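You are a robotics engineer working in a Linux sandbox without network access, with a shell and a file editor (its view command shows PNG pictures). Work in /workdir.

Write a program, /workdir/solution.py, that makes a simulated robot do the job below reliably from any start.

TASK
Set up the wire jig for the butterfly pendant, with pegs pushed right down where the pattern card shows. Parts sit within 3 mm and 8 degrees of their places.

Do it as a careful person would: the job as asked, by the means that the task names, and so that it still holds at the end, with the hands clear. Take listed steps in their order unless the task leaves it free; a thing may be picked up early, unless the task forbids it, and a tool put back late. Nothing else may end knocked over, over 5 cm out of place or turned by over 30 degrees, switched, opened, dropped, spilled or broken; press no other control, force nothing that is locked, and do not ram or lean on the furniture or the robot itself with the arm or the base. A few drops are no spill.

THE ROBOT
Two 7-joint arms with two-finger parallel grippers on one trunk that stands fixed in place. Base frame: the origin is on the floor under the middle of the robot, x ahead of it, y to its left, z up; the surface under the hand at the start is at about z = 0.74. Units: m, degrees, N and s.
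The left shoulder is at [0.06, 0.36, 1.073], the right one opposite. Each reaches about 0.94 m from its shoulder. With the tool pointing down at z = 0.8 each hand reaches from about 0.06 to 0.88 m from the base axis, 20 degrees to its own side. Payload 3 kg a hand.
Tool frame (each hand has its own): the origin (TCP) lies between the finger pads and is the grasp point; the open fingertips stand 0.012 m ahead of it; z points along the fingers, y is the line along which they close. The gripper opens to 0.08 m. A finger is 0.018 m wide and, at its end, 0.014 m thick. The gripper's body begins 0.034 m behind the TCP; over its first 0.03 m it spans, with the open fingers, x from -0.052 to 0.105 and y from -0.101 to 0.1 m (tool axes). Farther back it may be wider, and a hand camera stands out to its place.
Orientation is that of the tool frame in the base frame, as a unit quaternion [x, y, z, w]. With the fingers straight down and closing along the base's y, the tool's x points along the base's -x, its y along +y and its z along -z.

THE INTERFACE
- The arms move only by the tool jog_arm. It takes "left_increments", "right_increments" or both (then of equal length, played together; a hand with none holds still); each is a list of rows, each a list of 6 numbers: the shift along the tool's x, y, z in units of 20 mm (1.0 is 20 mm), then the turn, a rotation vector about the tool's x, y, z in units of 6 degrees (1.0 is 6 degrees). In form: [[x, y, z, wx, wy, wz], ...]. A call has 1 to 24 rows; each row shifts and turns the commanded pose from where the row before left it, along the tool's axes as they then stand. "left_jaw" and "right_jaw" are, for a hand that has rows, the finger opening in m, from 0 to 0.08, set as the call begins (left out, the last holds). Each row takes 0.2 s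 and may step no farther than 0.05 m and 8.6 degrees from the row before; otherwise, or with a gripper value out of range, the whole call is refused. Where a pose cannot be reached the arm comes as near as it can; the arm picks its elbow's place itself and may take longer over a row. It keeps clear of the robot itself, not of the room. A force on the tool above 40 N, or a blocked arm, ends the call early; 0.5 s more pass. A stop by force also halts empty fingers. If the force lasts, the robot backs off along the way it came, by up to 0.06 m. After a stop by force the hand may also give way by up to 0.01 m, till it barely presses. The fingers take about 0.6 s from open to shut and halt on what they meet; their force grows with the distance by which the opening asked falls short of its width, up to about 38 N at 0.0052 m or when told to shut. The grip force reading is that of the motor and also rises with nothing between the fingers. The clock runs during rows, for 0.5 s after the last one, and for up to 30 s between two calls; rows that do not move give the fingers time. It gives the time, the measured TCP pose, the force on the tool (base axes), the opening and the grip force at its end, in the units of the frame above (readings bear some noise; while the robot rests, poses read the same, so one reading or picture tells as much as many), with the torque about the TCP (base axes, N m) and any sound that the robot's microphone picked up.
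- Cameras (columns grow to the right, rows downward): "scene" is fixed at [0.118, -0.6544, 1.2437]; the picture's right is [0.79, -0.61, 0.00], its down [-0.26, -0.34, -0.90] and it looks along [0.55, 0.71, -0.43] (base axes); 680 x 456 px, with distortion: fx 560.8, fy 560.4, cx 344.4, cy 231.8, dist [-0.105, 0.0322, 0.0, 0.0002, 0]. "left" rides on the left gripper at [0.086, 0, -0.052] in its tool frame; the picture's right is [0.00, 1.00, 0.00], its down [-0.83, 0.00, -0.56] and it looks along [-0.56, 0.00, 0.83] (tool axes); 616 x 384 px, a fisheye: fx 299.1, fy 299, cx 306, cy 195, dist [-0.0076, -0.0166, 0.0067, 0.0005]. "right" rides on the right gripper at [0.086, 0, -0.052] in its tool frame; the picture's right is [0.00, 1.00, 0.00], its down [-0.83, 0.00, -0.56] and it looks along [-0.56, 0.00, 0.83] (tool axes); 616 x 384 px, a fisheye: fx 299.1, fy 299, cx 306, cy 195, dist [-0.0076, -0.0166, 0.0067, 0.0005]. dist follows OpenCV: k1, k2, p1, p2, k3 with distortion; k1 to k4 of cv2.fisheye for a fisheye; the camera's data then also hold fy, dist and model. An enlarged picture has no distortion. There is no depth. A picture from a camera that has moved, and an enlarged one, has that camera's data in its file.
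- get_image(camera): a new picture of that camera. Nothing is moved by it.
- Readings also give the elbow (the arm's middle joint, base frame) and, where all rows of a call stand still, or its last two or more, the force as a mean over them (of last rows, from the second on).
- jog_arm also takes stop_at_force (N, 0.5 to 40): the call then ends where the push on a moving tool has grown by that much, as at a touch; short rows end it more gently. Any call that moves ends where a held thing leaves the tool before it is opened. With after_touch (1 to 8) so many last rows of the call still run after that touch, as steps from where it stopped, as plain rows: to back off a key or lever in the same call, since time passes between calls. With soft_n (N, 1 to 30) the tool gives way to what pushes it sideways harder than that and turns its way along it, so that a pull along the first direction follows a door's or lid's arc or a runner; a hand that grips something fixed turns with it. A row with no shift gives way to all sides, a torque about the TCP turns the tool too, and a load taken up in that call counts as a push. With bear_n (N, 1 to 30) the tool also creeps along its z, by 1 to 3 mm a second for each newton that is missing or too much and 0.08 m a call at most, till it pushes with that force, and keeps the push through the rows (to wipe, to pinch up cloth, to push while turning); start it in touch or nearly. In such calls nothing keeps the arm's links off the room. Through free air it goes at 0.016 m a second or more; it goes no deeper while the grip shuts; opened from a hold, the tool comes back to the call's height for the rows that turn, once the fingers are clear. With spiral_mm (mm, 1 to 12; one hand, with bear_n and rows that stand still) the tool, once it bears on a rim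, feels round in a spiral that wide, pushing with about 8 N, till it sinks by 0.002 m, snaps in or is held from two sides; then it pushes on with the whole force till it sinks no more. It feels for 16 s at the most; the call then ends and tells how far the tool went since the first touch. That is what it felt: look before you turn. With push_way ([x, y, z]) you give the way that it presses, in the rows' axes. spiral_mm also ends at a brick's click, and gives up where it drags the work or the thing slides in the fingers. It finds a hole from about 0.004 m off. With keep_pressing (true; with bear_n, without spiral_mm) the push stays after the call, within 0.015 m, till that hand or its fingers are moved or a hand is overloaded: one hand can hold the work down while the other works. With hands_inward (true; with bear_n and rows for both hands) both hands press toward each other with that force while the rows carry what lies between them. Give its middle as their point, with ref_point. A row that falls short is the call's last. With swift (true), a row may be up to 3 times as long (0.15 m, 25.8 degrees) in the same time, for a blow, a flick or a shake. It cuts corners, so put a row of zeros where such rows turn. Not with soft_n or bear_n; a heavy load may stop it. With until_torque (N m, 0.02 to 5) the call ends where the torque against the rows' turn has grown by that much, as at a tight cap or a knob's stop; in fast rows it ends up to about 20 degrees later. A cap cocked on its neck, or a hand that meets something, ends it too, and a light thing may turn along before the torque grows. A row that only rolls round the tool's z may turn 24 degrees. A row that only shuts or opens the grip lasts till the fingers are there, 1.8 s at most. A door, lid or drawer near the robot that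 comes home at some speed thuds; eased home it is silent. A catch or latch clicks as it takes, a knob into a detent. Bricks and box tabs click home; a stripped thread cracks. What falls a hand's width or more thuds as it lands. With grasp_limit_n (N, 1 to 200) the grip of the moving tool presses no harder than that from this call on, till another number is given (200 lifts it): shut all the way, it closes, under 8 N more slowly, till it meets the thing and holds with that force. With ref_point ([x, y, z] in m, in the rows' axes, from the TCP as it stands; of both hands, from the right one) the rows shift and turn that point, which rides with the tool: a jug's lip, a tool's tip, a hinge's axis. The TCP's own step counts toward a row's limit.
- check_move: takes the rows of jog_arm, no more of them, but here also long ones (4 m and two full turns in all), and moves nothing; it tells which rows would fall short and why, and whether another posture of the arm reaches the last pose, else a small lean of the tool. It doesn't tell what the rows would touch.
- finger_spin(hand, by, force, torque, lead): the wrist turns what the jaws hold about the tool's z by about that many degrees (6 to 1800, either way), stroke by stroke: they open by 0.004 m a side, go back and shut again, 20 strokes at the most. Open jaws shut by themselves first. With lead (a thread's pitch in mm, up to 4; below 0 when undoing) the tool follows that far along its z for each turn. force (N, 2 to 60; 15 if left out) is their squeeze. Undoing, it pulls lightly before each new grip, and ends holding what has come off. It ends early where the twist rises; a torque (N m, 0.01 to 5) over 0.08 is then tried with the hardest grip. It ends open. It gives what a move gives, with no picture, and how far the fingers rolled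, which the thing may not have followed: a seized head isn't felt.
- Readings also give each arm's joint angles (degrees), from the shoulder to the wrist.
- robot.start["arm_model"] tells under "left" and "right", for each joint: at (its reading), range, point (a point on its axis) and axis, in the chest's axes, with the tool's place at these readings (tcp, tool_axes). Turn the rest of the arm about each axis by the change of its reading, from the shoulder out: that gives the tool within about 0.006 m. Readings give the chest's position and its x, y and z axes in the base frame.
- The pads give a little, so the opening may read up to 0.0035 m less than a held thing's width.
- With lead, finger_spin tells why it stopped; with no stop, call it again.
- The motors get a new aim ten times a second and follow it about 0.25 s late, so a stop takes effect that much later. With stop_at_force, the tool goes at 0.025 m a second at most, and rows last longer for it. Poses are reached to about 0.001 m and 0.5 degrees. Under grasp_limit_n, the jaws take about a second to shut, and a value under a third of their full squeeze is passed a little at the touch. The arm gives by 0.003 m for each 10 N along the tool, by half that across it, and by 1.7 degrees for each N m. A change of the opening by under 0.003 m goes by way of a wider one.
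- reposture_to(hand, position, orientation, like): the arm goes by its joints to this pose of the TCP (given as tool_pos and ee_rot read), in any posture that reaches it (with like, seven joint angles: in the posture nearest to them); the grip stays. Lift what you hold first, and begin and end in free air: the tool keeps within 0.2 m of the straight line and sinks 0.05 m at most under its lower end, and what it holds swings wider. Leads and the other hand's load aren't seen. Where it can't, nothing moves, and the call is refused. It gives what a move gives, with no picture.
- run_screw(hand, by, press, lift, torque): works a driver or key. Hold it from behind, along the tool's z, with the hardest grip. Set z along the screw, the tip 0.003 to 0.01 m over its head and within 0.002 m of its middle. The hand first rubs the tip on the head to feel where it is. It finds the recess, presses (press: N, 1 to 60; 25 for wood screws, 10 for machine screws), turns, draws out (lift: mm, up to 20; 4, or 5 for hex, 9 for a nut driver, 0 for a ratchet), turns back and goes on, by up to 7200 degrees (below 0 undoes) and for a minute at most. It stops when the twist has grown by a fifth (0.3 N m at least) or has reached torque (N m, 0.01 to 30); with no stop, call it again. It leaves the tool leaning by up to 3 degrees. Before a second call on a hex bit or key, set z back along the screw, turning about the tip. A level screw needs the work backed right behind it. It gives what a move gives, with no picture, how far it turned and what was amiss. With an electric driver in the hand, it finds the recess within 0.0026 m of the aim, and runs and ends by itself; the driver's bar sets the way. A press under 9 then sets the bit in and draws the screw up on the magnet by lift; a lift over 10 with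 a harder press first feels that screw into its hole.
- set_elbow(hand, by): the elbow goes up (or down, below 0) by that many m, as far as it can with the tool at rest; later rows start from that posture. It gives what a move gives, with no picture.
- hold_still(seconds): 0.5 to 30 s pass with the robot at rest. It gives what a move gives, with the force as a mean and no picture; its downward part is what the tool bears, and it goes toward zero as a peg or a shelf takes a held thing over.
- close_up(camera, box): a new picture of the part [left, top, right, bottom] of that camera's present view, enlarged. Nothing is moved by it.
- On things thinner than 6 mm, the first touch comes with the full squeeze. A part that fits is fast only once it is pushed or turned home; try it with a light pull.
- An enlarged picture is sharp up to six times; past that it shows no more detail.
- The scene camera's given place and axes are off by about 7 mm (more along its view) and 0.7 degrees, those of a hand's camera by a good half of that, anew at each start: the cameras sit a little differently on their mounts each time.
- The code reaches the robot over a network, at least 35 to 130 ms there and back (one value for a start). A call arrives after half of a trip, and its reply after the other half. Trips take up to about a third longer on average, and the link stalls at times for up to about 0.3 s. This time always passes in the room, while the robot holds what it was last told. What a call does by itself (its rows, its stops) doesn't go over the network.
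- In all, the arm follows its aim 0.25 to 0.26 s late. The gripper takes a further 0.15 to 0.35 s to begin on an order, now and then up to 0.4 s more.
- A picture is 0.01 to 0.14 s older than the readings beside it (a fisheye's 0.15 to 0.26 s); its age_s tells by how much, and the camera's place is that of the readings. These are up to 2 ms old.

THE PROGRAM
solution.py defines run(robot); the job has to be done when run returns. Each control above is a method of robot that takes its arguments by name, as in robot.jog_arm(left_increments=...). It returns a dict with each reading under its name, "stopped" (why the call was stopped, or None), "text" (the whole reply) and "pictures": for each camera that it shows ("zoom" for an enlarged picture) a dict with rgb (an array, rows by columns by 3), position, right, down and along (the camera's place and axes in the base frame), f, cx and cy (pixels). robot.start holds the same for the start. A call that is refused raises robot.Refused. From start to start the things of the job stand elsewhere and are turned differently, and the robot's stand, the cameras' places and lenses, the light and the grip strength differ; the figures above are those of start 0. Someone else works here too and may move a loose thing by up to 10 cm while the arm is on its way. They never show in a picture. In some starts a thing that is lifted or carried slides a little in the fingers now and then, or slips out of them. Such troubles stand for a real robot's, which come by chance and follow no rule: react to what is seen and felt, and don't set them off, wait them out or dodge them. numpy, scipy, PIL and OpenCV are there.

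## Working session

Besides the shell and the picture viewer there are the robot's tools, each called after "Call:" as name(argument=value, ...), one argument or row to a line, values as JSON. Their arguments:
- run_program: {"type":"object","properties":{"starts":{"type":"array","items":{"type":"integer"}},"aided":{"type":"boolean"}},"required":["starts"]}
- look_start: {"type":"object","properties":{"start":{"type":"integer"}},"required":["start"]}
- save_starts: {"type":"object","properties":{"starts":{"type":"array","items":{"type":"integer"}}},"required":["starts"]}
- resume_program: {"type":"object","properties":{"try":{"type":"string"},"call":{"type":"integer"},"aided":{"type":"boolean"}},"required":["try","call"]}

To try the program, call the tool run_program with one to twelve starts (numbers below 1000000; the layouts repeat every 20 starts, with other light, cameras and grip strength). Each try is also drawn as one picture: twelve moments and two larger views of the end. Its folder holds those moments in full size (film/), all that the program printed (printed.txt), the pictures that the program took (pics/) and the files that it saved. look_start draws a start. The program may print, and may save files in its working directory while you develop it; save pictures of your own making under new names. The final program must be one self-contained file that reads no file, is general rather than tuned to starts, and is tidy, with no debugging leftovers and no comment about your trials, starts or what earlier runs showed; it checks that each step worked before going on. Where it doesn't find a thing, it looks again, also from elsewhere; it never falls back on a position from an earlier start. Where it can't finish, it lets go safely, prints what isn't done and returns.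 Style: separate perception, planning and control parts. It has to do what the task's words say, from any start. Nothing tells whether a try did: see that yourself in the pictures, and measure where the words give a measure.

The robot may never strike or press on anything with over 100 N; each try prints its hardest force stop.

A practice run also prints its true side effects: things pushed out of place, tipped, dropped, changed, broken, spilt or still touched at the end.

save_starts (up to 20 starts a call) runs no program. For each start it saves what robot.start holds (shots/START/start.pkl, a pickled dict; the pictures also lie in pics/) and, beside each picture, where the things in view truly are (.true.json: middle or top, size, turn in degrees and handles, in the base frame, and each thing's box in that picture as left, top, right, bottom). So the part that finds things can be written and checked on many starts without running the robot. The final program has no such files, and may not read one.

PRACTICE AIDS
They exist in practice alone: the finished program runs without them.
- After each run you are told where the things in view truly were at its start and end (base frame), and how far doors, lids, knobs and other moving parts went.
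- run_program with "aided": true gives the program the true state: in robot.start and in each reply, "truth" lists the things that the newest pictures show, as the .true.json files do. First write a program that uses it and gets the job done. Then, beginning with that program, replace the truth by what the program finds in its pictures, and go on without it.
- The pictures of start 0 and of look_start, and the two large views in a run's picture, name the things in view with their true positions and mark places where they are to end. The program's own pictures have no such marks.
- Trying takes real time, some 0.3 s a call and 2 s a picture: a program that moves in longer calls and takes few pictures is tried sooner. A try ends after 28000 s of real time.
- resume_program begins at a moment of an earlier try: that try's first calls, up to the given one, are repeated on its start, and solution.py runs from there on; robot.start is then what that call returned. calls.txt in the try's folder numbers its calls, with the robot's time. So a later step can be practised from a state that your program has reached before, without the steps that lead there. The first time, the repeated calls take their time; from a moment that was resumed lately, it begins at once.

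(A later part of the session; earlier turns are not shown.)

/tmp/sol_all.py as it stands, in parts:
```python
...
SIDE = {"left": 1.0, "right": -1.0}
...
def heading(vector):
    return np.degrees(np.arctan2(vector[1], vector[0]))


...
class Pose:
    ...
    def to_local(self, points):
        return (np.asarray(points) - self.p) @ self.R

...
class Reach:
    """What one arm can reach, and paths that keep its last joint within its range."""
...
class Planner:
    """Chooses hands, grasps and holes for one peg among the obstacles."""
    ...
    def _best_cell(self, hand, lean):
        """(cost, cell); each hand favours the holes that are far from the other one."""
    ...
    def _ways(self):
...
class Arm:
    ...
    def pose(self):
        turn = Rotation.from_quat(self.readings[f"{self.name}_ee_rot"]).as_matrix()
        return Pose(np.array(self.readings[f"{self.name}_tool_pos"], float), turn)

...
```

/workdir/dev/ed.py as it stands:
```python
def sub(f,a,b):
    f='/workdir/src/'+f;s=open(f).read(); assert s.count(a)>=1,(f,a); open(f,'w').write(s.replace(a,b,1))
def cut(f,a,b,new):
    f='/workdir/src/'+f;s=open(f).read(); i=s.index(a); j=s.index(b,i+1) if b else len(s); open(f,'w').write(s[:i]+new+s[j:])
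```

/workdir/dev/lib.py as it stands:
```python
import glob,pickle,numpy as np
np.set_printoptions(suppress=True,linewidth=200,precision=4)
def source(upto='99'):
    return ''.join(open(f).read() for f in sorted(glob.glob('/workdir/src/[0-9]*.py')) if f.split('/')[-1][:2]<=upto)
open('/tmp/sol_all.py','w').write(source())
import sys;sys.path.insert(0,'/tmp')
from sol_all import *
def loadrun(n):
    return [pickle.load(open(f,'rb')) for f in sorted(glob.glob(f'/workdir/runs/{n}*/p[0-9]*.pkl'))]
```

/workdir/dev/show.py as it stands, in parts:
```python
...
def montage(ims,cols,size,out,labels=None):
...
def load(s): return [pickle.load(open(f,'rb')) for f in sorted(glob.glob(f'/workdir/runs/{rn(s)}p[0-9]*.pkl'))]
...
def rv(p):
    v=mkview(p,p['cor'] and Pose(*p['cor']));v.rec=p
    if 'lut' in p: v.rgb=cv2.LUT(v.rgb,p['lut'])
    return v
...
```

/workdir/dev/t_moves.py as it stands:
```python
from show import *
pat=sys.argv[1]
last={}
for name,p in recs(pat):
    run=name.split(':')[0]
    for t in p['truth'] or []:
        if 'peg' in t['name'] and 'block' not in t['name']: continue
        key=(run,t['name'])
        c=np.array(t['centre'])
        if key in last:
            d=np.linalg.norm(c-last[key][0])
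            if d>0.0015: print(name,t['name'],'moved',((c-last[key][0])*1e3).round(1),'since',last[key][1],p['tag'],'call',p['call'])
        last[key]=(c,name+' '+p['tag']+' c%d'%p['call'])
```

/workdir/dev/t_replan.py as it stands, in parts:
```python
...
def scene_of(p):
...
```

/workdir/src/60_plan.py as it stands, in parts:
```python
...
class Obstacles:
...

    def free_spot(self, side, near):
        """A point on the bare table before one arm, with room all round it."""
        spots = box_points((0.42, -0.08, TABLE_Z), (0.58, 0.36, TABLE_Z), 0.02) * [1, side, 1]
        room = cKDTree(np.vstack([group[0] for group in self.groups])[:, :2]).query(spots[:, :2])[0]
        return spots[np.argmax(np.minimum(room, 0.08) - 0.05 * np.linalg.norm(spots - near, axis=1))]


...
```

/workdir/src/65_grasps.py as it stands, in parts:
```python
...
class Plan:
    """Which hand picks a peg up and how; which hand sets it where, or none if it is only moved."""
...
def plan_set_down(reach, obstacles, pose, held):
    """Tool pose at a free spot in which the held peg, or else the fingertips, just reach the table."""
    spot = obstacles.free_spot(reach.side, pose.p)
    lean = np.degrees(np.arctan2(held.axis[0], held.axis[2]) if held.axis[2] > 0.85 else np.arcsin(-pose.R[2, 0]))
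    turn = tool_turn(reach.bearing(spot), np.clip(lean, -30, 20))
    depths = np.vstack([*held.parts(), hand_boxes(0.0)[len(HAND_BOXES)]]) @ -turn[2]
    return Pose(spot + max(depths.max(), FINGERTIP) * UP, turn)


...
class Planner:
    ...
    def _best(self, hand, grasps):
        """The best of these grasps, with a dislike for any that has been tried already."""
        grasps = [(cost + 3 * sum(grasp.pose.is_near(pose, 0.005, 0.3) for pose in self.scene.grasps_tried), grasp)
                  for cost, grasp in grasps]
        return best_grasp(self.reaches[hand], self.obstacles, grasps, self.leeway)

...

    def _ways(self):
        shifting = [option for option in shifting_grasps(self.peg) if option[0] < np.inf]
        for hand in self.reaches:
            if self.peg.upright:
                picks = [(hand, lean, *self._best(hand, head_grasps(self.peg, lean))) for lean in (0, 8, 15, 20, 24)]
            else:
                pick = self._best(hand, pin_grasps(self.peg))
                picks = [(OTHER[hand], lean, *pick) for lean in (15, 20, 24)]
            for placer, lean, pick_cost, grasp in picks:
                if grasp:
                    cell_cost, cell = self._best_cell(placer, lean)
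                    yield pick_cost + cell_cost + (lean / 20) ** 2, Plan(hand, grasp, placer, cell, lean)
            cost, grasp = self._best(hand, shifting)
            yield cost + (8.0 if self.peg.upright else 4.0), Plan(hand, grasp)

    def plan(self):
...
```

Call:
run_program(
  starts=[851,112,585,1037,1052,1053,1024,1083,1078,1088],
  aided=true,
)

```text
start 851: the program ran to its end; ended at 696 s after 387 calls; force stops 0; side effects: none; picture: runs/021_start851/film.png
truly, at the start (base frame, m): wire jig plate middle [0.555, 0.08, 0.748], turned -172.0 degrees; blue jig peg middle [0.651, 0.474, 0.755], turned -113.0 degrees; gold jig peg middle [0.556, 0.307, 0.755], turned -174.0 degrees; red jig peg middle [0.66, 0.292, 0.761], turned 91.0 degrees; black jig peg middle [0.786, 0.369, 0.746], turned 58.0 degrees; black jig peg middle [0.753, 0.106, 0.746], turned -76.0 degrees; black jig peg middle [0.507, -0.179, 0.746], turned -150.0 degrees; red jig peg middle [0.635, -0.068, 0.755], turned -168.0 degrees; blue jig peg middle [0.67, -0.19, 0.761], turned 90.0 degrees; red jig peg middle [0.67, -0.238, 0.761], turned 90.0 degrees; black jig peg middle [0.773, -0.148, 0.746], turned 85.0 degrees; gold jig peg middle [0.746, -0.287, 0.755], turned 129.0 degrees; green jig peg middle [0.622, -0.142, 0.761], turned 90.0 degrees; green jig peg middle [0.613, 0.243, 0.761], turned 91.0 degrees; green jig peg middle [0.661, 0.244, 0.761], turned 91.0 degrees; dark peg block middle [0.67, -0.19, 0.749], turned -90.0 degrees
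truly, at the end (base frame, m): wire jig plate middle [0.555, 0.08, 0.748], turned -172.0 degrees; blue jig peg middle [0.585, 0.121, 0.759], turned -158.0 degrees; gold jig peg middle [0.613, 0.051, 0.759], turned 156.0 degrees; red jig peg middle [0.557, 0.063, 0.759], turned 61.0 degrees; black jig peg middle [0.544, 0.024, 0.759], turned -5.0 degrees; black jig peg middle [0.58, 0.029, 0.759], turned -107.0 degrees; black jig peg middle [0.519, 0.076, 0.759], turned -36.0 degrees; red jig peg middle [0.547, 0.134, 0.759], turned -171.0 degrees; blue jig peg middle [0.514, 0.111, 0.759], turned 105.0 degrees; red jig peg middle [0.552, 0.098, 0.759], turned 151.0 degrees; black jig peg middle [0.591, 0.085, 0.759], turned -102.0 degrees; gold jig peg middle [0.507, 0.038, 0.759], turned 14.0 degrees; pale peg block middle [0.66, 0.292, 0.749], turned -89.0 degrees; green jig peg middle [0.613, 0.243, 0.761], turned 91.0 degrees; green jig peg middle [0.661, 0.244, 0.761], turned 91.0 degrees; dark peg block middle [0.67, -0.19, 0.749], turned -90.0 degrees
blue peg set in F3
gold peg set in B2
red peg set in G5
Taking stock again: a gold peg is not where it was
red peg set in C5
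blue peg set in F7
red peg set in E5
black peg set in A6
black peg set in A4
black peg set in D3
black peg set in D7
gold peg set in B8
The jig is set up.

start 112: the program ran to its end; ended at 643 s after 352 calls; force stops 0; side effects: none; picture: runs/021_start112/film.png
truly, at the start (base frame, m): wire jig plate middle [0.558, 0.056, 0.748], turned -157.0 degrees; blue jig peg middle [0.658, 0.42, 0.755], turned -121.0 degrees; gold jig peg middle [0.737, 0.452, 0.755], turned -89.0 degrees; red jig peg middle [0.67, 0.29, 0.761], turned 90.0 degrees; black jig peg middle [0.775, 0.385, 0.746], turned -106.0 degrees; black jig peg middle [0.759, 0.116, 0.746], turned 0.0 degrees; black jig peg middle [0.622, -0.238, 0.761], turned 90.0 degrees; red jig peg middle [0.728, -0.007, 0.755], turned 99.0 degrees; blue jig peg middle [0.67, -0.19, 0.761], turned 90.0 degrees; red jig peg middle [0.67, -0.238, 0.761], turned 90.0 degrees; black jig peg middle [0.718, -0.142, 0.761], turned 90.0 degrees; gold jig peg middle [0.794, -0.187, 0.755], turned 90.0 degrees; green jig peg middle [0.622, 0.242, 0.761], turned 90.0 degrees; green jig peg middle [0.67, 0.242, 0.761], turned 90.0 degrees; green jig peg middle [0.622, -0.142, 0.761], turned 90.0 degrees; pale peg block middle [0.67, 0.29, 0.749], turned -90.0 degrees
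truly, at the end (base frame, m): wire jig plate middle [0.558, 0.056, 0.748], turned -157.0 degrees; blue jig peg middle [0.577, 0.104, 0.759], turned -151.0 degrees; gold jig peg middle [0.622, 0.045, 0.759], turned -133.0 degrees; red jig peg middle [0.565, 0.04, 0.759], turned 60.0 degrees; black jig peg middle [0.592, 0.07, 0.759], turned 78.0 degrees; black jig peg middle [0.525, 0.042, 0.759], turned 1.0 degrees; black jig peg middle [0.595, 0.014, 0.759], turned 90.0 degrees; red jig peg middle [0.536, 0.106, 0.759], turned 98.0 degrees; blue jig peg middle [0.511, 0.075, 0.759], turned 105.0 degrees; red jig peg middle [0.551, 0.072, 0.759], turned -150.0 degrees; black jig peg middle [0.562, -0.001, 0.759], turned 105.0 degrees; gold jig peg middle [0.522, 0.002, 0.759], turned 135.0 degrees; pale peg block middle [0.67, 0.29, 0.749], turned -90.0 degrees; green jig peg middle [0.622, 0.242, 0.761], turned 90.0 degrees; green jig peg middle [0.67, 0.242, 0.761], turned 90.0 degrees; dark peg block middle [0.67, -0.19, 0.749], turned -90.0 degrees
gold peg set in B2
blue peg set in F3
red peg set in G5
gold peg set in B8
red peg set in C5
black peg set in A6
blue peg set in F7
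black peg set in A4
red peg set in E5
Taking stock again: the fingers meet something beside a black peg
black peg set in D7
black peg set in D3
The jig is set up.

start 585: the program ran to its end; ended at 814 s after 434 calls; force stops 1, the hardest at 40 N; side effects: none; picture: runs/021_start585/film.png
truly, at the start (base frame, m): wire jig plate middle [0.583, 0.084, 0.748], turned 123.0 degrees; blue jig peg middle [0.432, 0.295, 0.755], turned 9.0 degrees; gold jig peg middle [0.752, 0.478, 0.755], turned -59.0 degrees; red jig peg middle [0.68, 0.335, 0.761], turned 88.0 degrees; black jig peg middle [0.816, 0.339, 0.746], turned 28.0 degrees; black jig peg middle [0.726, 0.286, 0.761], turned 88.0 degrees; black jig peg middle [0.723, -0.286, 0.746], turned -110.0 degrees; red jig peg middle [0.67, -0.092, 0.761], turned 90.0 degrees; blue jig peg middle [0.67, -0.14, 0.761], turned 90.0 degrees; red jig peg middle [0.67, -0.188, 0.761], turned 90.0 degrees; black jig peg middle [0.767, -0.119, 0.746], turned -177.0 degrees; gold jig peg middle [0.782, -0.289, 0.755], turned -105.0 degrees; green jig peg middle [0.63, 0.289, 0.761], turned 88.0 degrees; green jig peg middle [0.678, 0.287, 0.761], turned 88.0 degrees; dark peg block middle [0.67, -0.14, 0.749], turned -90.0 degrees; pale peg block middle [0.68, 0.335, 0.749], turned -92.0 degrees
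truly, at the end (base frame, m): wire jig plate middle [0.583, 0.084, 0.748], turned 123.0 degrees; blue jig peg middle [0.594, 0.134, 0.759], turned -59.0 degrees; gold jig peg middle [0.523, 0.11, 0.759], turned -104.0 degrees; red jig peg middle [0.628, 0.113, 0.759], turned 58.0 degrees; black jig peg middle [0.602, 0.054, 0.759], turned 21.0 degrees; black jig peg middle [0.563, 0.115, 0.759], turned 58.0 degrees; black jig peg middle [0.528, 0.07, 0.759], turned -149.0 degrees; red jig peg middle [0.567, 0.075, 0.759], turned 104.0 degrees; blue jig peg middle [0.633, 0.073, 0.759], turned 105.0 degrees; red jig peg middle [0.598, 0.094, 0.759], turned 63.0 degrees; black jig peg middle [0.547, 0.04, 0.759], turned 70.0 degrees; gold jig peg middle [0.582, 0.02, 0.759], turned -106.0 degrees; green jig peg middle [0.63, 0.289, 0.761], turned 88.0 degrees; pale peg block middle [0.68, 0.335, 0.749], turned -92.0 degrees; green jig peg middle [0.678, 0.287, 0.761], turned 88.0 degrees; teal beaded t-shirt middle [0.876, 0.451, 0.774], its own corners (two of the hem, then the upper outer ends) [[0.955, 0.459, 0.741], [0.884, 0.447, 0.741], [0.827, 0.549, 0.741], [0.93, 0.376, 0.741]], the middle of its top edge [0.789, 0.475, 0.748], 20% lying open
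gold peg set in B8
Taking stock again: a blue peg is not where it was
gold peg set in B2
red peg set in G5
black peg set in D7
red peg set in C5
blue peg set in F3
Taking stock again: the red peg cannot be set as it is held
blue peg set in F7
black peg set in A6
red peg set in E5
black peg set in A4
black peg set in D3
The jig is set up.

start 1037: the program ran to its end; ended at 521 s after 296 calls; force stops 0; side effects: none; picture: runs/021_start1037/film.png
truly, at the start (base frame, m): wire jig plate middle [0.676, -0.035, 0.748], turned 86.0 degrees; blue jig peg middle [0.723, 0.303, 0.755], turned 154.0 degrees; gold jig peg middle [0.776, 0.368, 0.755], turned -132.0 degrees; red jig peg middle [0.704, 0.169, 0.761], turned 90.0 degrees; black jig peg middle [0.828, 0.215, 0.746], turned 87.0 degrees; black jig peg middle [0.752, 0.121, 0.761], turned 90.0 degrees; black jig peg middle [0.588, -0.424, 0.746], turned 15.0 degrees; red jig peg middle [0.678, -0.187, 0.755], turned 151.0 degrees; blue jig peg middle [0.694, -0.318, 0.761], turned 102.0 degrees; red jig peg middle [0.704, -0.365, 0.761], turned 102.0 degrees; black jig peg middle [0.752, -0.209, 0.746], turned 93.0 degrees; gold jig peg middle [0.816, -0.299, 0.755], turned 83.0 degrees; green jig peg middle [0.656, 0.121, 0.761], turned 90.0 degrees; green jig peg middle [0.704, 0.121, 0.761], turned 90.0 degrees; green jig peg middle [0.637, -0.281, 0.761], turned 102.0 degrees; pale peg block middle [0.704, 0.169, 0.749], turned -90.0 degrees
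truly, at the end (base frame, m): wire jig plate middle [0.676, -0.035, 0.748], turned 86.0 degrees; blue jig peg middle [0.715, -0.001, 0.759], turned 123.0 degrees; gold jig peg middle [0.644, 0.021, 0.759], turned -162.0 degrees; red jig peg middle [0.658, -0.033, 0.759], turned 74.0 degrees; black jig peg middle [0.674, -0.071, 0.759], turned -59.0 degrees; black jig peg middle [0.623, -0.013, 0.759], turned 116.0 degrees; black jig peg middle [0.621, -0.048, 0.759], turned -99.0 degrees; red jig peg middle [0.693, -0.037, 0.759], turned 167.0 degrees; blue jig peg middle [0.709, -0.073, 0.759], turned 72.0 degrees; red jig peg middle [0.73, -0.039, 0.759], turned 132.0 degrees; black jig peg middle [0.679, 0.002, 0.759], turned -116.0 degrees; gold jig peg middle [0.636, -0.086, 0.759], turned 113.0 degrees; green jig peg middle [0.637, -0.281, 0.761], turned 102.0 degrees; dark peg block middle [0.694, -0.318, 0.749], turned -78.0 degrees; pale peg block middle [0.704, 0.168, 0.749], turned -90.0 degrees; green jig peg middle [0.656, 0.12, 0.761], turned 90.0 degrees
gold peg set in B8
blue peg set in F7
red peg set in E5
gold peg set in B2
red peg set in C5
black peg set in A6
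blue peg set in F3
red peg set in G5
black peg set in D3
black peg set in D7
black peg set in A4
The jig is set up.

start 1052: the program ran to its end; ended at 658 s after 362 calls; force stops 0; side effects: none; picture: runs/021_start1052/film.png
truly, at the start (base frame, m): wire jig plate middle [0.558, 0.056, 0.748], turned -157.0 degrees; blue jig peg middle [0.658, 0.42, 0.755], turned -121.0 degrees; gold jig peg middle [0.737, 0.452, 0.755], turned -89.0 degrees; red jig peg middle [0.67, 0.29, 0.761], turned 90.0 degrees; black jig peg middle [0.775, 0.385, 0.746], turned -106.0 degrees; black jig peg middle [0.759, 0.116, 0.746], turned 0.0 degrees; black jig peg middle [0.622, -0.238, 0.761], turned 90.0 degrees; red jig peg middle [0.728, -0.007, 0.755], turned 99.0 degrees; blue jig peg middle [0.67, -0.19, 0.761], turned 90.0 degrees; red jig peg middle [0.67, -0.238, 0.761], turned 90.0 degrees; black jig peg middle [0.718, -0.142, 0.761], turned 90.0 degrees; gold jig peg middle [0.794, -0.187, 0.755], turned 90.0 degrees; green jig peg middle [0.622, -0.142, 0.761], turned 90.0 degrees; dark peg block middle [0.67, -0.19, 0.749], turned -90.0 degrees; green jig peg middle [0.622, 0.242, 0.761], turned 90.0 degrees; green jig peg middle [0.67, 0.242, 0.761], turned 90.0 degrees
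truly, at the end (base frame, m): wire jig plate middle [0.558, 0.056, 0.748], turned -157.0 degrees; blue jig peg middle [0.577, 0.103, 0.759], turned -150.0 degrees; gold jig peg middle [0.622, 0.044, 0.759], turned -133.0 degrees; red jig peg middle [0.565, 0.04, 0.759], turned 60.0 degrees; black jig peg middle [0.595, 0.014, 0.759], turned -72.0 degrees; black jig peg middle [0.525, 0.042, 0.759], turned -30.0 degrees; black jig peg middle [0.562, -0.001, 0.759], turned 106.0 degrees; red jig peg middle [0.537, 0.106, 0.759], turned 98.0 degrees; blue jig peg middle [0.511, 0.075, 0.759], turned 104.0 degrees; red jig peg middle [0.551, 0.072, 0.759], turned 166.0 degrees; black jig peg middle [0.591, 0.07, 0.759], turned 165.0 degrees; gold jig peg middle [0.523, 0.002, 0.759], turned 135.0 degrees; pale peg block middle [0.67, 0.29, 0.749], turned -90.0 degrees; green jig peg middle [0.622, 0.242, 0.761], turned 90.0 degrees; green jig peg middle [0.67, 0.242, 0.761], turned 90.0 degrees; dark peg block middle [0.67, -0.191, 0.749], turned -90.0 degrees
gold peg set in B2
blue peg set in F3
red peg set in G5
gold peg set in B8
red peg set in C5
Taking stock again: the fingers did not close on a black peg
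blue peg set in F7
red peg set in E5
black peg set in A6
black peg set in A4
black peg set in D7
black peg set in D3
The jig is set up.

start 1053: the program ran to its end; ended at 534 s after 321 calls; force stops 0; side effects: none; picture: runs/021_start1053/film.png
truly, at the start (base frame, m): wire jig plate middle [0.531, 0.149, 0.748], turned 89.0 degrees; blue jig peg middle [0.533, 0.341, 0.755], turned -6.0 degrees; gold jig peg middle [0.67, 0.388, 0.761], turned 90.0 degrees; red jig peg middle [0.67, 0.34, 0.761], turned 90.0 degrees; black jig peg middle [0.796, 0.371, 0.746], turned -64.0 degrees; black jig peg middle [0.71, 0.187, 0.746], turned 124.0 degrees; black jig peg middle [0.545, -0.059, 0.746], turned 33.0 degrees; red jig peg middle [0.67, -0.092, 0.761], turned 90.0 degrees; blue jig peg middle [0.67, -0.14, 0.761], turned 90.0 degrees; red jig peg middle [0.529, -0.213, 0.755], turned -152.0 degrees; black jig peg middle [0.718, -0.092, 0.761], turned 90.0 degrees; gold jig peg middle [0.757, -0.262, 0.755], turned -63.0 degrees; green jig peg middle [0.622, -0.092, 0.761], turned 90.0 degrees; green jig peg middle [0.622, 0.292, 0.761], turned 90.0 degrees; dark peg block middle [0.67, -0.14, 0.749], turned -90.0 degrees; green jig peg middle [0.67, 0.292, 0.761], turned 90.0 degrees
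truly, at the end (base frame, m): wire jig plate middle [0.531, 0.149, 0.748], turned 89.0 degrees; blue jig peg middle [0.568, 0.184, 0.759], turned -21.0 degrees; gold jig peg middle [0.496, 0.203, 0.759], turned 44.0 degrees; red jig peg middle [0.513, 0.15, 0.759], turned 59.0 degrees; black jig peg middle [0.476, 0.133, 0.759], turned -18.0 degrees; black jig peg middle [0.477, 0.168, 0.759], turned -30.0 degrees; black jig peg middle [0.532, 0.185, 0.759], turned -134.0 degrees; red jig peg middle [0.584, 0.149, 0.759], turned 45.0 degrees; blue jig peg middle [0.566, 0.113, 0.759], turned 121.0 degrees; red jig peg middle [0.549, 0.148, 0.759], turned -122.0 degrees; black jig peg middle [0.53, 0.113, 0.759], turned 135.0 degrees; gold jig peg middle [0.494, 0.096, 0.759], turned -34.0 degrees; green jig peg middle [0.621, 0.292, 0.761], turned 90.0 degrees; pale peg block middle [0.669, 0.34, 0.749], turned -90.0 degrees; green jig peg middle [0.669, 0.292, 0.761], turned 90.0 degrees; teal beaded t-shirt middle [0.876, 0.451, 0.774], its own corners (two of the hem, then the upper outer ends) [[0.955, 0.459, 0.741], [0.884, 0.447, 0.741], [0.827, 0.549, 0.741], [0.93, 0.376, 0.741]], the middle of its top edge [0.789, 0.475, 0.748], 20% lying open
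blue peg set in F7
red peg set in E5
gold peg set in B2
gold peg set in B8
red peg set in C5
red peg set in G5
black peg set in D3
blue peg set in F3
black peg set in A4
black peg set in A6
black peg set in D7
The jig is set up.

start 1024: the program ran to its end; ended at 1344 s after 713 calls; force stops 0; side effects: none; picture: runs/021_start1024/film.png
truly, at the start (base frame, m): wire jig plate middle [0.77, 0.0, 0.748], turned -90.0 degrees; blue jig peg middle [0.65, 0.232, 0.755], turned -120.0 degrees; gold jig peg middle [0.765, 0.379, 0.755], turned 160.0 degrees; red jig peg middle [0.78, 0.241, 0.761], turned 88.0 degrees; black jig peg middle [0.829, 0.288, 0.761], turned 88.0 degrees; black jig peg middle [0.835, 0.134, 0.746], turned -148.0 degrees; black jig peg middle [0.739, -0.39, 0.746], turned 57.0 degrees; red jig peg middle [0.77, -0.192, 0.761], turned 90.0 degrees; blue jig peg middle [0.77, -0.24, 0.761], turned 90.0 degrees; red jig peg middle [0.77, -0.288, 0.761], turned 90.0 degrees; black jig peg middle [0.787, -0.142, 0.746], turned 98.0 degrees; gold jig peg middle [0.879, -0.259, 0.755], turned -131.0 degrees; green jig peg middle [0.731, 0.194, 0.761], turned 88.0 degrees; green jig peg middle [0.779, 0.193, 0.761], turned 88.0 degrees; pale peg block middle [0.78, 0.241, 0.749], turned -92.0 degrees; green jig peg middle [0.722, -0.192, 0.761], turned 90.0 degrees
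truly, at the end (base frame, m): wire jig plate middle [0.77, 0.0, 0.748], turned -90.0 degrees; blue jig peg middle [0.734, 0.037, 0.759], turned -133.0 degrees; gold jig peg middle [0.806, 0.055, 0.759], turned 144.0 degrees; red jig peg middle [0.716, 0.0, 0.759], turned 149.0 degrees; black jig peg middle [0.77, 0.037, 0.759], turned 74.0 degrees; black jig peg middle [0.77, -0.036, 0.759], turned -74.0 degrees; black jig peg middle [0.564, -0.358, 0.746], turned 12.0 degrees; red jig peg middle [0.752, 0.0, 0.759], turned 120.0 degrees; blue jig peg middle [0.734, -0.035, 0.759], turned 165.0 degrees; red jig peg middle [0.788, 0.001, 0.759], turned 120.0 degrees; black jig peg middle [0.824, 0.018, 0.759], turned -134.0 degrees; gold jig peg middle [0.806, -0.053, 0.759], turned -101.0 degrees; green jig peg middle [0.722, -0.194, 0.761], turned 90.0 degrees; green jig peg middle [0.731, 0.194, 0.761], turned 89.0 degrees; dark peg block middle [0.77, -0.242, 0.749], turned -90.0 degrees; pale peg block middle [0.78, 0.241, 0.749], turned -91.0 degrees
gold peg set in B2
blue peg set in F3
black peg set in D3
red peg set in G5
red peg set in E5
blue peg set in F7
red peg set in C5
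gold peg set in B8
black peg set in D7
black peg set in A4
Taking stock again: a peg is not to be found or cannot be reached
Taking stock again: a peg is not to be found or cannot be reached
Not done: no peg is set in A6.

start 1083: the program ran to its end; ended at 651 s after 357 calls; force stops 0; side effects: none; picture: runs/021_start1083/film.png
truly, at the start (base frame, m): wire jig plate middle [0.526, -0.042, 0.748], turned -5.0 degrees; blue jig peg middle [0.523, 0.22, 0.755], turned -83.0 degrees; gold jig peg middle [0.812, 0.251, 0.755], turned 45.0 degrees; red jig peg middle [0.67, 0.24, 0.761], turned 90.0 degrees; black jig peg middle [0.711, 0.381, 0.746], turned 178.0 degrees; black jig peg middle [0.675, 0.149, 0.746], turned 160.0 degrees; black jig peg middle [0.516, -0.186, 0.746], turned -91.0 degrees; red jig peg middle [0.67, -0.192, 0.761], turned 90.0 degrees; blue jig peg middle [0.67, -0.24, 0.761], turned 90.0 degrees; red jig peg middle [0.67, -0.288, 0.761], turned 90.0 degrees; black jig peg middle [0.691, -0.072, 0.746], turned -84.0 degrees; gold jig peg middle [0.771, -0.282, 0.752], turned -90.0 degrees; green jig peg middle [0.622, 0.192, 0.761], turned 90.0 degrees; green jig peg middle [0.622, -0.192, 0.761], turned 90.0 degrees; green jig peg middle [0.67, 0.192, 0.761], turned 90.0 degrees; dark peg block middle [0.67, -0.24, 0.749], turned -90.0 degrees
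truly, at the end (base frame, m): wire jig plate middle [0.526, -0.042, 0.748], turned -5.0 degrees; blue jig peg middle [0.487, -0.074, 0.759], turned -129.0 degrees; gold jig peg middle [0.476, -0.001, 0.759], turned 13.0 degrees; red jig peg middle [0.527, -0.024, 0.759], turned 60.0 degrees; black jig peg middle [0.562, -0.045, 0.759], turned -31.0 degrees; black jig peg middle [0.549, 0.011, 0.759], turned 45.0 degrees; black jig peg middle [0.491, -0.038, 0.759], turned -149.0 degrees; red jig peg middle [0.521, -0.096, 0.759], turned 75.0 degrees; blue jig peg middle [0.559, -0.081, 0.759], turned 120.0 degrees; red jig peg middle [0.524, -0.06, 0.759], turned 150.0 degrees; black jig peg middle [0.512, 0.013, 0.759], turned -79.0 degrees; gold jig peg middle [0.583, -0.011, 0.759], turned 33.0 degrees; dark peg block middle [0.67, -0.24, 0.749], turned -90.0 degrees; pale peg block middle [0.67, 0.24, 0.749], turned -90.0 degrees; green jig peg middle [0.622, -0.192, 0.761], turned 90.0 degrees; green jig peg middle [0.622, 0.192, 0.761], turned 90.0 degrees
gold peg set in B2
blue peg set in F3
red peg set in C5
red peg set in G5
blue peg set in F7
red peg set in E5
black peg set in D7
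Taking stock again: the black peg does not sit in D3
black peg set in A6
black peg set in A4
black peg set in D3
gold peg set in B8
The jig is set up.

start 1078: the program ran to its end; ended at 687 s after 370 calls; force stops 0; side effects: none; picture: runs/021_start1078/film.png
truly, at the start (base frame, m): wire jig plate middle [0.627, 0.123, 0.748], turned -4.0 degrees; blue jig peg middle [0.619, 0.33, 0.755], turned -91.0 degrees; gold jig peg middle [0.788, 0.436, 0.755], turned 46.0 degrees; red jig peg middle [0.787, 0.336, 0.761], turned 91.0 degrees; black jig peg middle [0.833, 0.385, 0.761], turned 91.0 degrees; black jig peg middle [0.806, 0.149, 0.746], turned 95.0 degrees; black jig peg middle [0.668, -0.139, 0.746], turned -38.0 degrees; red jig peg middle [0.779, 0.054, 0.755], turned 106.0 degrees; blue jig peg middle [0.779, -0.143, 0.761], turned 92.0 degrees; red jig peg middle [0.858, -0.25, 0.755], turned -10.0 degrees; black jig peg middle [0.804, -0.009, 0.746], turned 5.0 degrees; gold jig peg middle [0.837, -0.293, 0.755], turned -159.0 degrees; green jig peg middle [0.729, -0.096, 0.761], turned 92.0 degrees; dark peg block middle [0.779, -0.143, 0.749], turned -88.0 degrees; purple beaded t-shirt middle [0.984, -0.251, 0.774], its own corners (two of the hem, then the upper outer ends) [[0.905, -0.259, 0.741], [0.976, -0.247, 0.741], [1.033, -0.349, 0.741], [0.929, -0.175, 0.741]], the middle of its top edge [1.071, -0.275, 0.748], 20% lying open
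truly, at the end (base frame, m): wire jig plate middle [0.627, 0.123, 0.748], turned -4.0 degrees; blue jig peg middle [0.589, 0.09, 0.759], turned -121.0 degrees; gold jig peg middle [0.683, 0.155, 0.759], turned 29.0 degrees; red jig peg middle [0.622, 0.069, 0.759], turned 86.0 degrees; black jig peg middle [0.613, 0.178, 0.759], turned 77.0 degrees; black jig peg middle [0.662, 0.12, 0.759], turned -30.0 degrees; black jig peg middle [0.591, 0.126, 0.759], turned -13.0 degrees; red jig peg middle [0.628, 0.141, 0.759], turned 121.0 degrees; blue jig peg middle [0.66, 0.085, 0.759], turned 108.0 degrees; red jig peg middle [0.626, 0.105, 0.759], turned 26.0 degrees; black jig peg middle [0.649, 0.175, 0.759], turned -157.0 degrees; gold jig peg middle [0.576, 0.163, 0.759], turned -115.0 degrees; green jig peg middle [0.74, 0.287, 0.761], turned 91.0 degrees; pale peg block middle [0.787, 0.336, 0.749], turned -89.0 degrees; green jig peg middle [0.788, 0.288, 0.761], turned 91.0 degrees; dark peg block middle [0.778, -0.142, 0.749], turned -88.0 degrees
Taking stock again: a gold peg is not where it was
blue peg set in F3
red peg set in C5
gold peg set in B2
red peg set in G5
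blue peg set in F7
gold peg set in B8
black peg set in A4
black peg set in D7
black peg set in A6
black peg set in D3
red peg set in E5
The jig is set up.

start 1088: the program ran to its end; ended at 774 s after 417 calls; force stops 0; side effects: none; picture: runs/021_start1088/film.png
truly, at the start (base frame, m): wire jig plate middle [0.6, 0.131, 0.748], turned 87.0 degrees; blue jig peg middle [0.628, 0.446, 0.755], turned -104.0 degrees; gold jig peg middle [0.67, 0.388, 0.761], turned 90.0 degrees; red jig peg middle [0.67, 0.34, 0.761], turned 90.0 degrees; black jig peg middle [0.722, 0.44, 0.746], turned 0.0 degrees; black jig peg middle [0.745, 0.213, 0.746], turned -51.0 degrees; black jig peg middle [0.652, -0.344, 0.746], turned 168.0 degrees; red jig peg middle [0.675, -0.075, 0.761], turned 92.0 degrees; blue jig peg middle [0.677, -0.123, 0.761], turned 92.0 degrees; red jig peg middle [0.772, -0.28, 0.755], turned 153.0 degrees; black jig peg middle [0.773, -0.082, 0.746], turned 90.0 degrees; gold jig peg middle [0.726, -0.17, 0.761], turned 92.0 degrees; green jig peg middle [0.622, 0.292, 0.761], turned 90.0 degrees; green jig peg middle [0.67, 0.292, 0.761], turned 90.0 degrees; pale peg block middle [0.67, 0.34, 0.749], turned -90.0 degrees; green jig peg middle [0.627, -0.077, 0.761], turned 92.0 degrees
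truly, at the end (base frame, m): wire jig plate middle [0.6, 0.131, 0.748], turned 87.0 degrees; blue jig peg middle [0.638, 0.165, 0.759], turned -134.0 degrees; gold jig peg middle [0.567, 0.188, 0.759], turned 45.0 degrees; red jig peg middle [0.582, 0.133, 0.759], turned 60.0 degrees; black jig peg middle [0.597, 0.095, 0.759], turned -46.0 degrees; black jig peg middle [0.545, 0.116, 0.759], turned -33.0 degrees; black jig peg middle [0.547, 0.152, 0.759], turned -179.0 degrees; red jig peg middle [0.617, 0.13, 0.759], turned 106.0 degrees; blue jig peg middle [0.634, 0.094, 0.759], turned 137.0 degrees; red jig peg middle [0.654, 0.128, 0.759], turned 41.0 degrees; black jig peg middle [0.602, 0.167, 0.759], turned -49.0 degrees; gold jig peg middle [0.561, 0.079, 0.759], turned 122.0 degrees; green jig peg middle [0.622, 0.292, 0.761], turned 90.0 degrees; pale peg block middle [0.67, 0.34, 0.749], turned -90.0 degrees; green jig peg middle [0.67, 0.292, 0.761], turned 90.0 degrees; teal beaded t-shirt middle [0.876, 0.451, 0.774], its own corners (two of the hem, then the upper outer ends) [[0.955, 0.459, 0.741], [0.884, 0.447, 0.741], [0.827, 0.549, 0.741], [0.93, 0.376, 0.741]], the middle of its top edge [0.789, 0.475, 0.748], 20% lying open
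blue peg set in F7
Taking stock again: stopped in row 16 (right hand): the held thing left the tool; the commanded pose is now the measured one
gold peg set in B8
red peg set in C5
red peg set in E5
blue peg set in F3
gold peg set in B2
Taking stock again: a black peg is not where it was
black peg set in D3
black peg set in A4
red peg set in G5
black peg set in D7
black peg set in A6
The jig is set up.
```

```bash
cd /workdir; grep -n "NEXT\|PLAN\|SETBACK\|SURVEY\|put_down r\|put_down l" runs/021_start1024/log.txt | tail -32 | cut -c1-250; echo; grep -B16 "^SETBACK the red" runs/021_start585/log.txt | cut -c1-260
```

```text
476:NEXT None
478:NEXT None
480:NEXT None
482:NEXT None
484:NEXT None
486:NEXT None
488:NEXT None
490:NEXT None
492:NEXT None
494:NEXT None
496:NEXT None
498:NEXT None
500:NEXT None
502:NEXT None
504:NEXT None
506:NEXT None
508:NEXT None
510:NEXT None
512:NEXT None
514:NEXT None
516:NEXT None
518:NEXT None
520:NEXT None
522:NEXT None
524:NEXT None
526:NEXT None
528:NEXT None
530:NEXT None
532:NEXT None
534:NEXT None
536:NEXT None
537:SETBACK a peg is not to be found or cannot be reached

    c189 handle/seat/push_home right [0.6335, 0.0736, 0.7715] F[-0.2, -0.2, -0.4] w0.018 stopped in row 11 (right hand): the force on the tool changed by as much as was asked; the commanded pose now lies on the row's line, as far along as 
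  p60 c192 t327.6 handle/seat right
NEXT ('red [ 0.67   -0.1873  0.758 ] [-0. -0. -1.]', 'seated', 4.0)
  p61 c194 t330.9 handle right
  REFINE [-0.2  0.1  0. ] 0
  PLAN red [ 0.6703 -0.1877  0.758 ] [-0. -0. -1.] right>right E5 lean0 yaw15 at [ 0.6703 -0.1877  0.7743] w0.0160 d[ 4. 30. 30. 30.]
  p62 c196 t334.1 handle/pick right
  REFINE [0.1 0.2 0. ] 0
    c197 handle/pick/approach right [0.6694, -0.1868, 0.7929] F[-0.9, 0.1, -0.3] w0.025 
    c198 handle/pick/approach right [0.6699, -0.1881, 0.7749] F[-0.4, -0.4, 0.5] w0.025 
    c199 handle/pick/approach right [0.6703, -0.187, 0.7751] F[-0.6, 0.4, -0.1] w0.025 
    c200 handle/pick/grip right [0.6704, -0.187, 0.7759] F[-0.1, 0.4, 0.4] w0.0145 stopped in row 1 (right hand): the force on the tool passed its limit at 40 N (the readings are from after the stop); the commanded pose is now the me
  p63 c203 t344.9 handle/seat right
  PLATE [-0.  -0.1 -0.3]
  p64 c204 t344.9 handle/seat right
  HELD red [ 0.0002 -0.0007  0.0179] [ 0. -0.  1.] -> red [-0.0048 -0.0004  0.0112] [-0.03  0.    1.  ]
SETBACK the red peg cannot be set as it is held
```

```bash
cd /workdir; grep -B8 "^SETBACK" runs/021_start112/log.txt | cut -c1-200; echo;  grep -B10 "^SETBACK" runs/021_start1052/log.txt | cut -c1-200; echo; grep -B10 "^SETBACK" runs/021_start1083/log.txt | cut -c1-200; cd dev; python t_moves.py 021
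```

```text
NEXT ('black [0.7778 0.3831 0.7465] [ 0.98 -0.21  0.  ]', 'lying', 3.8)
  p63 c223 t387.6 handle left
  REFINE [-0.2  0.8  0. ] 3
  PLAN black [0.7783 0.3836 0.7465] [ 0.97 -0.26  0.  ] left>right D7 lean15 yaw-15 at [0.7889 0.3808 0.7538] w0.0048 d[29.4 30.  29.9  1.5]
  p64 c225 t391.0 handle/pick left
  REFINE [-0.7  0.4  0. ] 1
    c226 handle/pick/approach left [0.7892, 0.3811, 0.7743] F[0.2, 0.9, 0.5] w0.0155 
    c227 handle/pick/approach left [0.7899, 0.38, 0.7582] F[-1.8, 0.6, 2.0] w0.0155 stopped in row 6 (left hand): the force on the tool changed by as much as was asked; the commanded pose now lies on 
SETBACK the fingers meet something beside a black peg

NEXT ('black [ 0.7187 -0.1439  0.758 ] [-0. -0. -1.]', 'seated', 2.8)
  p43 c149 t265.5 handle right
  REFINE [-0.  -0.4  0. ] 2
  PLAN black [ 0.7242 -0.1535  0.7645] [ 0.47 -0.88  0.  ] right>left D3 lean15 yaw118 at [ 0.7284 -0.1638  0.7744] w0.0048 d[ 1.6 21.1  7.3 30. ]
  p44 c151 t270.7 handle/pick right
  REFINE [-3.   5.3  0. ] 2
    c152 handle/pick/approach right [0.7277, -0.1627, 0.7945] F[-0.6, 0.2, 0.2] w0.016 
    c153 handle/pick/approach right [0.7277, -0.1645, 0.7742] F[-0.2, 0.3, -1.1] w0.016 
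    c154 handle/pick/approach right [0.7283, -0.1635, 0.774] F[0.4, 0.4, 1.1] w0.016 
    c155 handle/pick/grip right [0.7282, -0.1637, 0.7739] F[-0.5, 0.2, -0.1] w0.0001 
SETBACK the fingers did not close on a black peg

    c207 handle/hand_over/grip right [0.5508, -0.0118, 0.8844] F[-0.3, 0.3, 0.7] w0.0115 
  p55 c212 t365.1 handle/seat right
  PLATE [ 0.1 -0.2 -0.3]
  p56 c213 t365.1 handle/seat right
  HELD black [0.0032 0.0005 0.0183] [ 0.26 -0.01  0.96] -> black [ 0.0048 -0.      0.0197] [0.26 0.   0.97]
    c215 handle/seat/push_home/approach right [0.49, -0.0389, 0.798] F[0.0, 0.2, 1.4] w0.0115 
    c216 handle/seat/push_home/approach right [0.491, -0.0396, 0.7893] F[-0.7, -0.7, 0.8] w0.0115 
    c217 handle/seat/push_home/approach right [0.4901, -0.039, 0.7902] F[-0.8, 0.6, 0.0] w0.0115 
    c218 handle/seat/push_home right [0.4901, -0.0394, 0.7753] F[2.0, -2.5, 0.4] w0.0115 stopped in row 10 (right hand): the force on the tool changed by as much as was asked; the commanded pose now l
  p57 c221 t377.4 handle/seat right
SETBACK the black peg does not sit in D3
021/112:66 teal beaded t-shirt moved [-2. -2. -3.] since 021/112:64 handle/pick c225 survey call 233
021/585:111 butterfly pattern card moved [ 0. -2.  0.] since 021/585:96 handle/pick c337 check_plate call 433
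021/851:63 teal beaded t-shirt moved [-1. -1. -2.] since 021/851:62 handle/pick c199 handle/put_down call 212
```

```bash
cd /workdir; grep -v "NEXT None\|search\|approach" runs/021_start1024/log.txt | tail -24 | cut -c1-220; grep -B1 -A1 "p57 " runs/021_start1083/log.txt | head -0; grep SURVEY runs/021_start1083/log.txt | tail -1 | cut -c1-400
```

```text
  p147 c565 t1027.1 handle/pick right
  REFINE [-1.  -0.8  0. ] 2
    c569 handle/pick/grip right [0.5707, -0.3564, 0.7539] F[-0.5, 0.6, 0.9] w0.0295 
    c575 handle/put_down right [0.5604, -0.3595, 0.754] F[-0.3, 0.9, -0.1] w0.0295 stopped in row 8 (right hand): the force on the tool changed by as much as was asked; the commanded pose now lies on the row's line, as f
  p148 c579 t1049.9 handle/put_down right
NEXT ('black [ 0.5616 -0.3567  0.7465] [-0.1   0.99  0.  ]', 'lying', 0.9)
  p149 c581 t1052.2 handle right
  REFINE [ 0.5 -0.   0. ] 3
  PLAN black [ 0.5617 -0.3566  0.7465] [-0.16  0.99  0.  ] right>None None lean0.0 yaw-1 at [ 0.5612 -0.36    0.7538] w0.0310 d[30. 30. 30. 30.]
  p150 c583 t1055.3 handle/pick right
  REFINE [-1.3 -0.   0. ] 2
    c587 handle/pick/grip right [0.5612, -0.3593, 0.7531] F[-1.0, -0.2, 0.3] w0.0295 
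    c593 handle/put_down right [0.5596, -0.3594, 0.7526] F[0.2, 1.0, 0.0] w0.0295 stopped in row 8 (right hand): the force on the tool changed by as much as was asked; the commanded pose now lies on the row's line, as fa
  p151 c597 t1076.6 handle/put_down right
NEXT ('black [ 0.5608 -0.3567  0.7465] [-0.1   0.99  0.  ]', 'lying', 0.9)
  p152 c599 t1078.9 handle right
  REFINE [ 0.3 -0.2  0. ] 3
  PLAN black [ 0.5605 -0.3566  0.7465] [-0.16  0.99  0.  ] right>None None lean0.0 yaw-1 at [ 0.556  -0.3599  0.7538] w0.0310 d[30. 30. 30. 30.]
  p153 c601 t1082.4 handle/pick right
  REFINE [-0.9 -0.   0. ] 2
    c605 handle/pick/grip right [0.5565, -0.361, 0.7536] F[0.4, 1.1, -0.2] w0.0295 
    c611 handle/put_down right [0.5593, -0.3582, 0.7531] F[0.3, -0.2, 0.7] w0.0295 stopped in row 8 (right hand): the force on the tool changed by as much as was asked; the commanded pose now lies on the row's line, as f
  p154 c615 t1104.5 handle/put_down right
SETBACK a peg is not to be found or cannot be reached
SURVEY [ 0.526  -0.0413  0.755 ] 2 [('bla', 0.79, 0.35, 'ying', 0.5), ('bla', 0.69, -0.07, 'ying', 3.3), ('bla', 0.51, -0.19, 'ying', 3.8), ('bla', 0.49, -0.04, 'ated', 2.6), ('bla', 0.56, -0.05, 'ated', 0.8), ('gol', 0.78, -0.28, 'ying', 1.3), ('bla', 0.78, -0.3, 'ying', 0.7)]
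```

```bash
cd /workdir; grep "PLAN black" runs/021_start1024/log.txt | cut -c1-190 | head -6;  cd dev; python - <<'E'
from t_replan import *
st=pickle.load(open(f'/workdir/shots/1024/start.pkl','rb'));reaches={h:Reach(h,st) for h in SIDE}
p=pickle.load(open('/workdir/runs/021_start1024/p153.pkl','rb'))
sc,t=scene_of(p);sc.heights=p['heights'].astype(float);P=Planner(sc,reaches,t)
print(sc.card.p,heading(sc.card.R[:,0]))
for c,pl in P._ways(): print(round(c,2),pl.picker,pl.placer,pl.cell,pl.lean)
for cell in [(3,0),(5,0)]:
  sc.seated=[c for c in sc.pattern if c!=cell];P=Planner(sc,reaches,t)
  for h in SIDE: print(cell,h,[(l,round(P._best_cell(h,l)[0],2)) for l in (0,8,15,20,24,28)])
E
```

```text
  PLAN black [0.8291 0.2876 0.758 ] [-0. -0. -1.] left>left D3 lean8 yaw-0 at [0.8283 0.2876 0.7754] w0.0130 d[ 4. 30. 30. 30.]
  PLAN black [0.837  0.1315 0.7465] [ 0.54 -0.84  0.  ] left>None None lean0.0 yaw-148 at [0.8343 0.1334 0.7567] w0.0300 d[ 1.4  6.  14.3 30. ]
  PLAN black [0.5801 0.1425 0.7465] [0.39 0.92 0.  ] left>right D7 lean15 yaw-113 at [0.5844 0.1526 0.7538] w0.0048 d[30. 30. 30. 30.]
  PLAN black [ 0.7847 -0.1439  0.7465] [-0.99 -0.14  0.  ] right>left A4 lean15 yaw8 at [ 0.7738 -0.1454  0.7538] w0.0048 d[ 1.8 14.2 30.  30. ]
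  PLAN black [ 0.7372 -0.3889  0.7465] [-0.83  0.56  0.  ] right>None None lean0.0 yaw-34 at [ 0.7514 -0.3984  0.7538] w0.0130 d[29.8 30.  30.  30. ]
  PLAN black [ 0.564  -0.3637  0.7465] [-1.   -0.01  0.  ] right>None None lean0.0 yaw0 at [ 0.581  -0.3636  0.7538] w0.0130 d[30. 30. 30. 30.]
[0.9381 0.0332 0.8529] -90.04087517542202
inf left None None 0.0
inf right left None 15
5.17 right left (5, 0) 20
4.96 right left (5, 0) 24
4.02 right None None 0.0
(3, 0) left [(0, inf), (8, inf), (15, np.float64(2.67)), (20, np.float64(2.45)), (24, np.float64(2.46)), (28, np.float64(2.34))]
(3, 0) right [(0, inf), (8, inf), (15, inf), (20, np.float64(3.8)), (24, np.float64(3.74)), (28, np.float64(4.51))]
(5, 0) left [(0, inf), (8, inf), (15, inf), (20, np.float64(3.85)), (24, np.float64(3.19)), (28, np.float64(4.66))]
(5, 0) right [(0, inf), (8, inf), (15, np.float64(2.63)), (20, np.float64(2.43)), (24, np.float64(2.44)), (28, np.float64(2.31))]
```

```bash
cd /workdir/dev; python - <<'E'
from ed import *
sub('65_grasps.py','''            for placer, lean, pick_cost, grasp in picks:
                if grasp:
                    cell_cost, cell = self._best_cell(placer, lean)
                    yield pick_cost + cell_cost + (lean / 20) ** 2, Plan(hand, grasp, placer, cell, lean)
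            cost, grasp = self._best(hand, shifting)
            yield cost + (8.0 if self.peg.upright else 4.0), Plan(hand, grasp)
''','''            easiest_setting = 10.0
            for placer, lean, pick_cost, grasp in picks:
                cell_cost, cell = self._best_cell(placer, lean)
                setting = cell_cost + (lean / 20) ** 2
                easiest_setting = min(easiest_setting, setting)
                yield pick_cost + setting, Plan(hand, grasp, placer, cell, lean)
            pick_cost, grasp = self._best(hand, shifting)
            yield pick_cost + (7.4 if self.peg.upright else 2.8) + easiest_setting, Plan(hand, grasp)
''')
sub('65_grasps.py','''    def _ways(self):
''','''    def _ways(self):
        """(cost, plan) pairs; a peg that is only moved has yet to be set afterwards."""
''')
sub('60_plan.py','''    def free_spot(self, side, near):
        """A point on the bare table before one arm, with room all round it."""''','''    def free_spot(self, side):
        """A point on the bare table before one arm, with room all round it and as near the other arm as may be."""''')
sub('60_plan.py','np.linalg.norm(spots - near, axis=1)','np.linalg.norm(spots[:, :2] - [0.52, 0.0], axis=1)')
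sub('65_grasps.py','obstacles.free_spot(reach.side, pose.p)','obstacles.free_spot(reach.side)')
E
python - <<'E'
from show import *
ims=[];lab=[]
for r,k in ((585,62),(585,64),(1052,43),(1052,44),(1083,57),(112,64)):
    p=pickle.load(open(f'/workdir/runs/021_start{r}/p{k:03d}.pkl','rb'));v=rv(p)
    ims.append(v.rgb);lab.append(f'{r}:{k}')
    if (r,k)==(585,64): print([v.tool.to_local(np.array(t['centre'])) for t in p['truth'] if 'red' in t['name']])
    if r==585: print([(t['centre'],t['yaw']) for t in p['truth'] if 'dark' in t['name']])
montage(ims,3,520,'v1.png',lab)
E
```

```text
[([0.67, -0.14, 0.749], -90.0)]
[array([-0.0318,  0.009 ,  0.0548]), array([ 0.037 , -0.0117,  0.0548]), array([ 0.0072, -0.2913,  0.0522])]
[]
```

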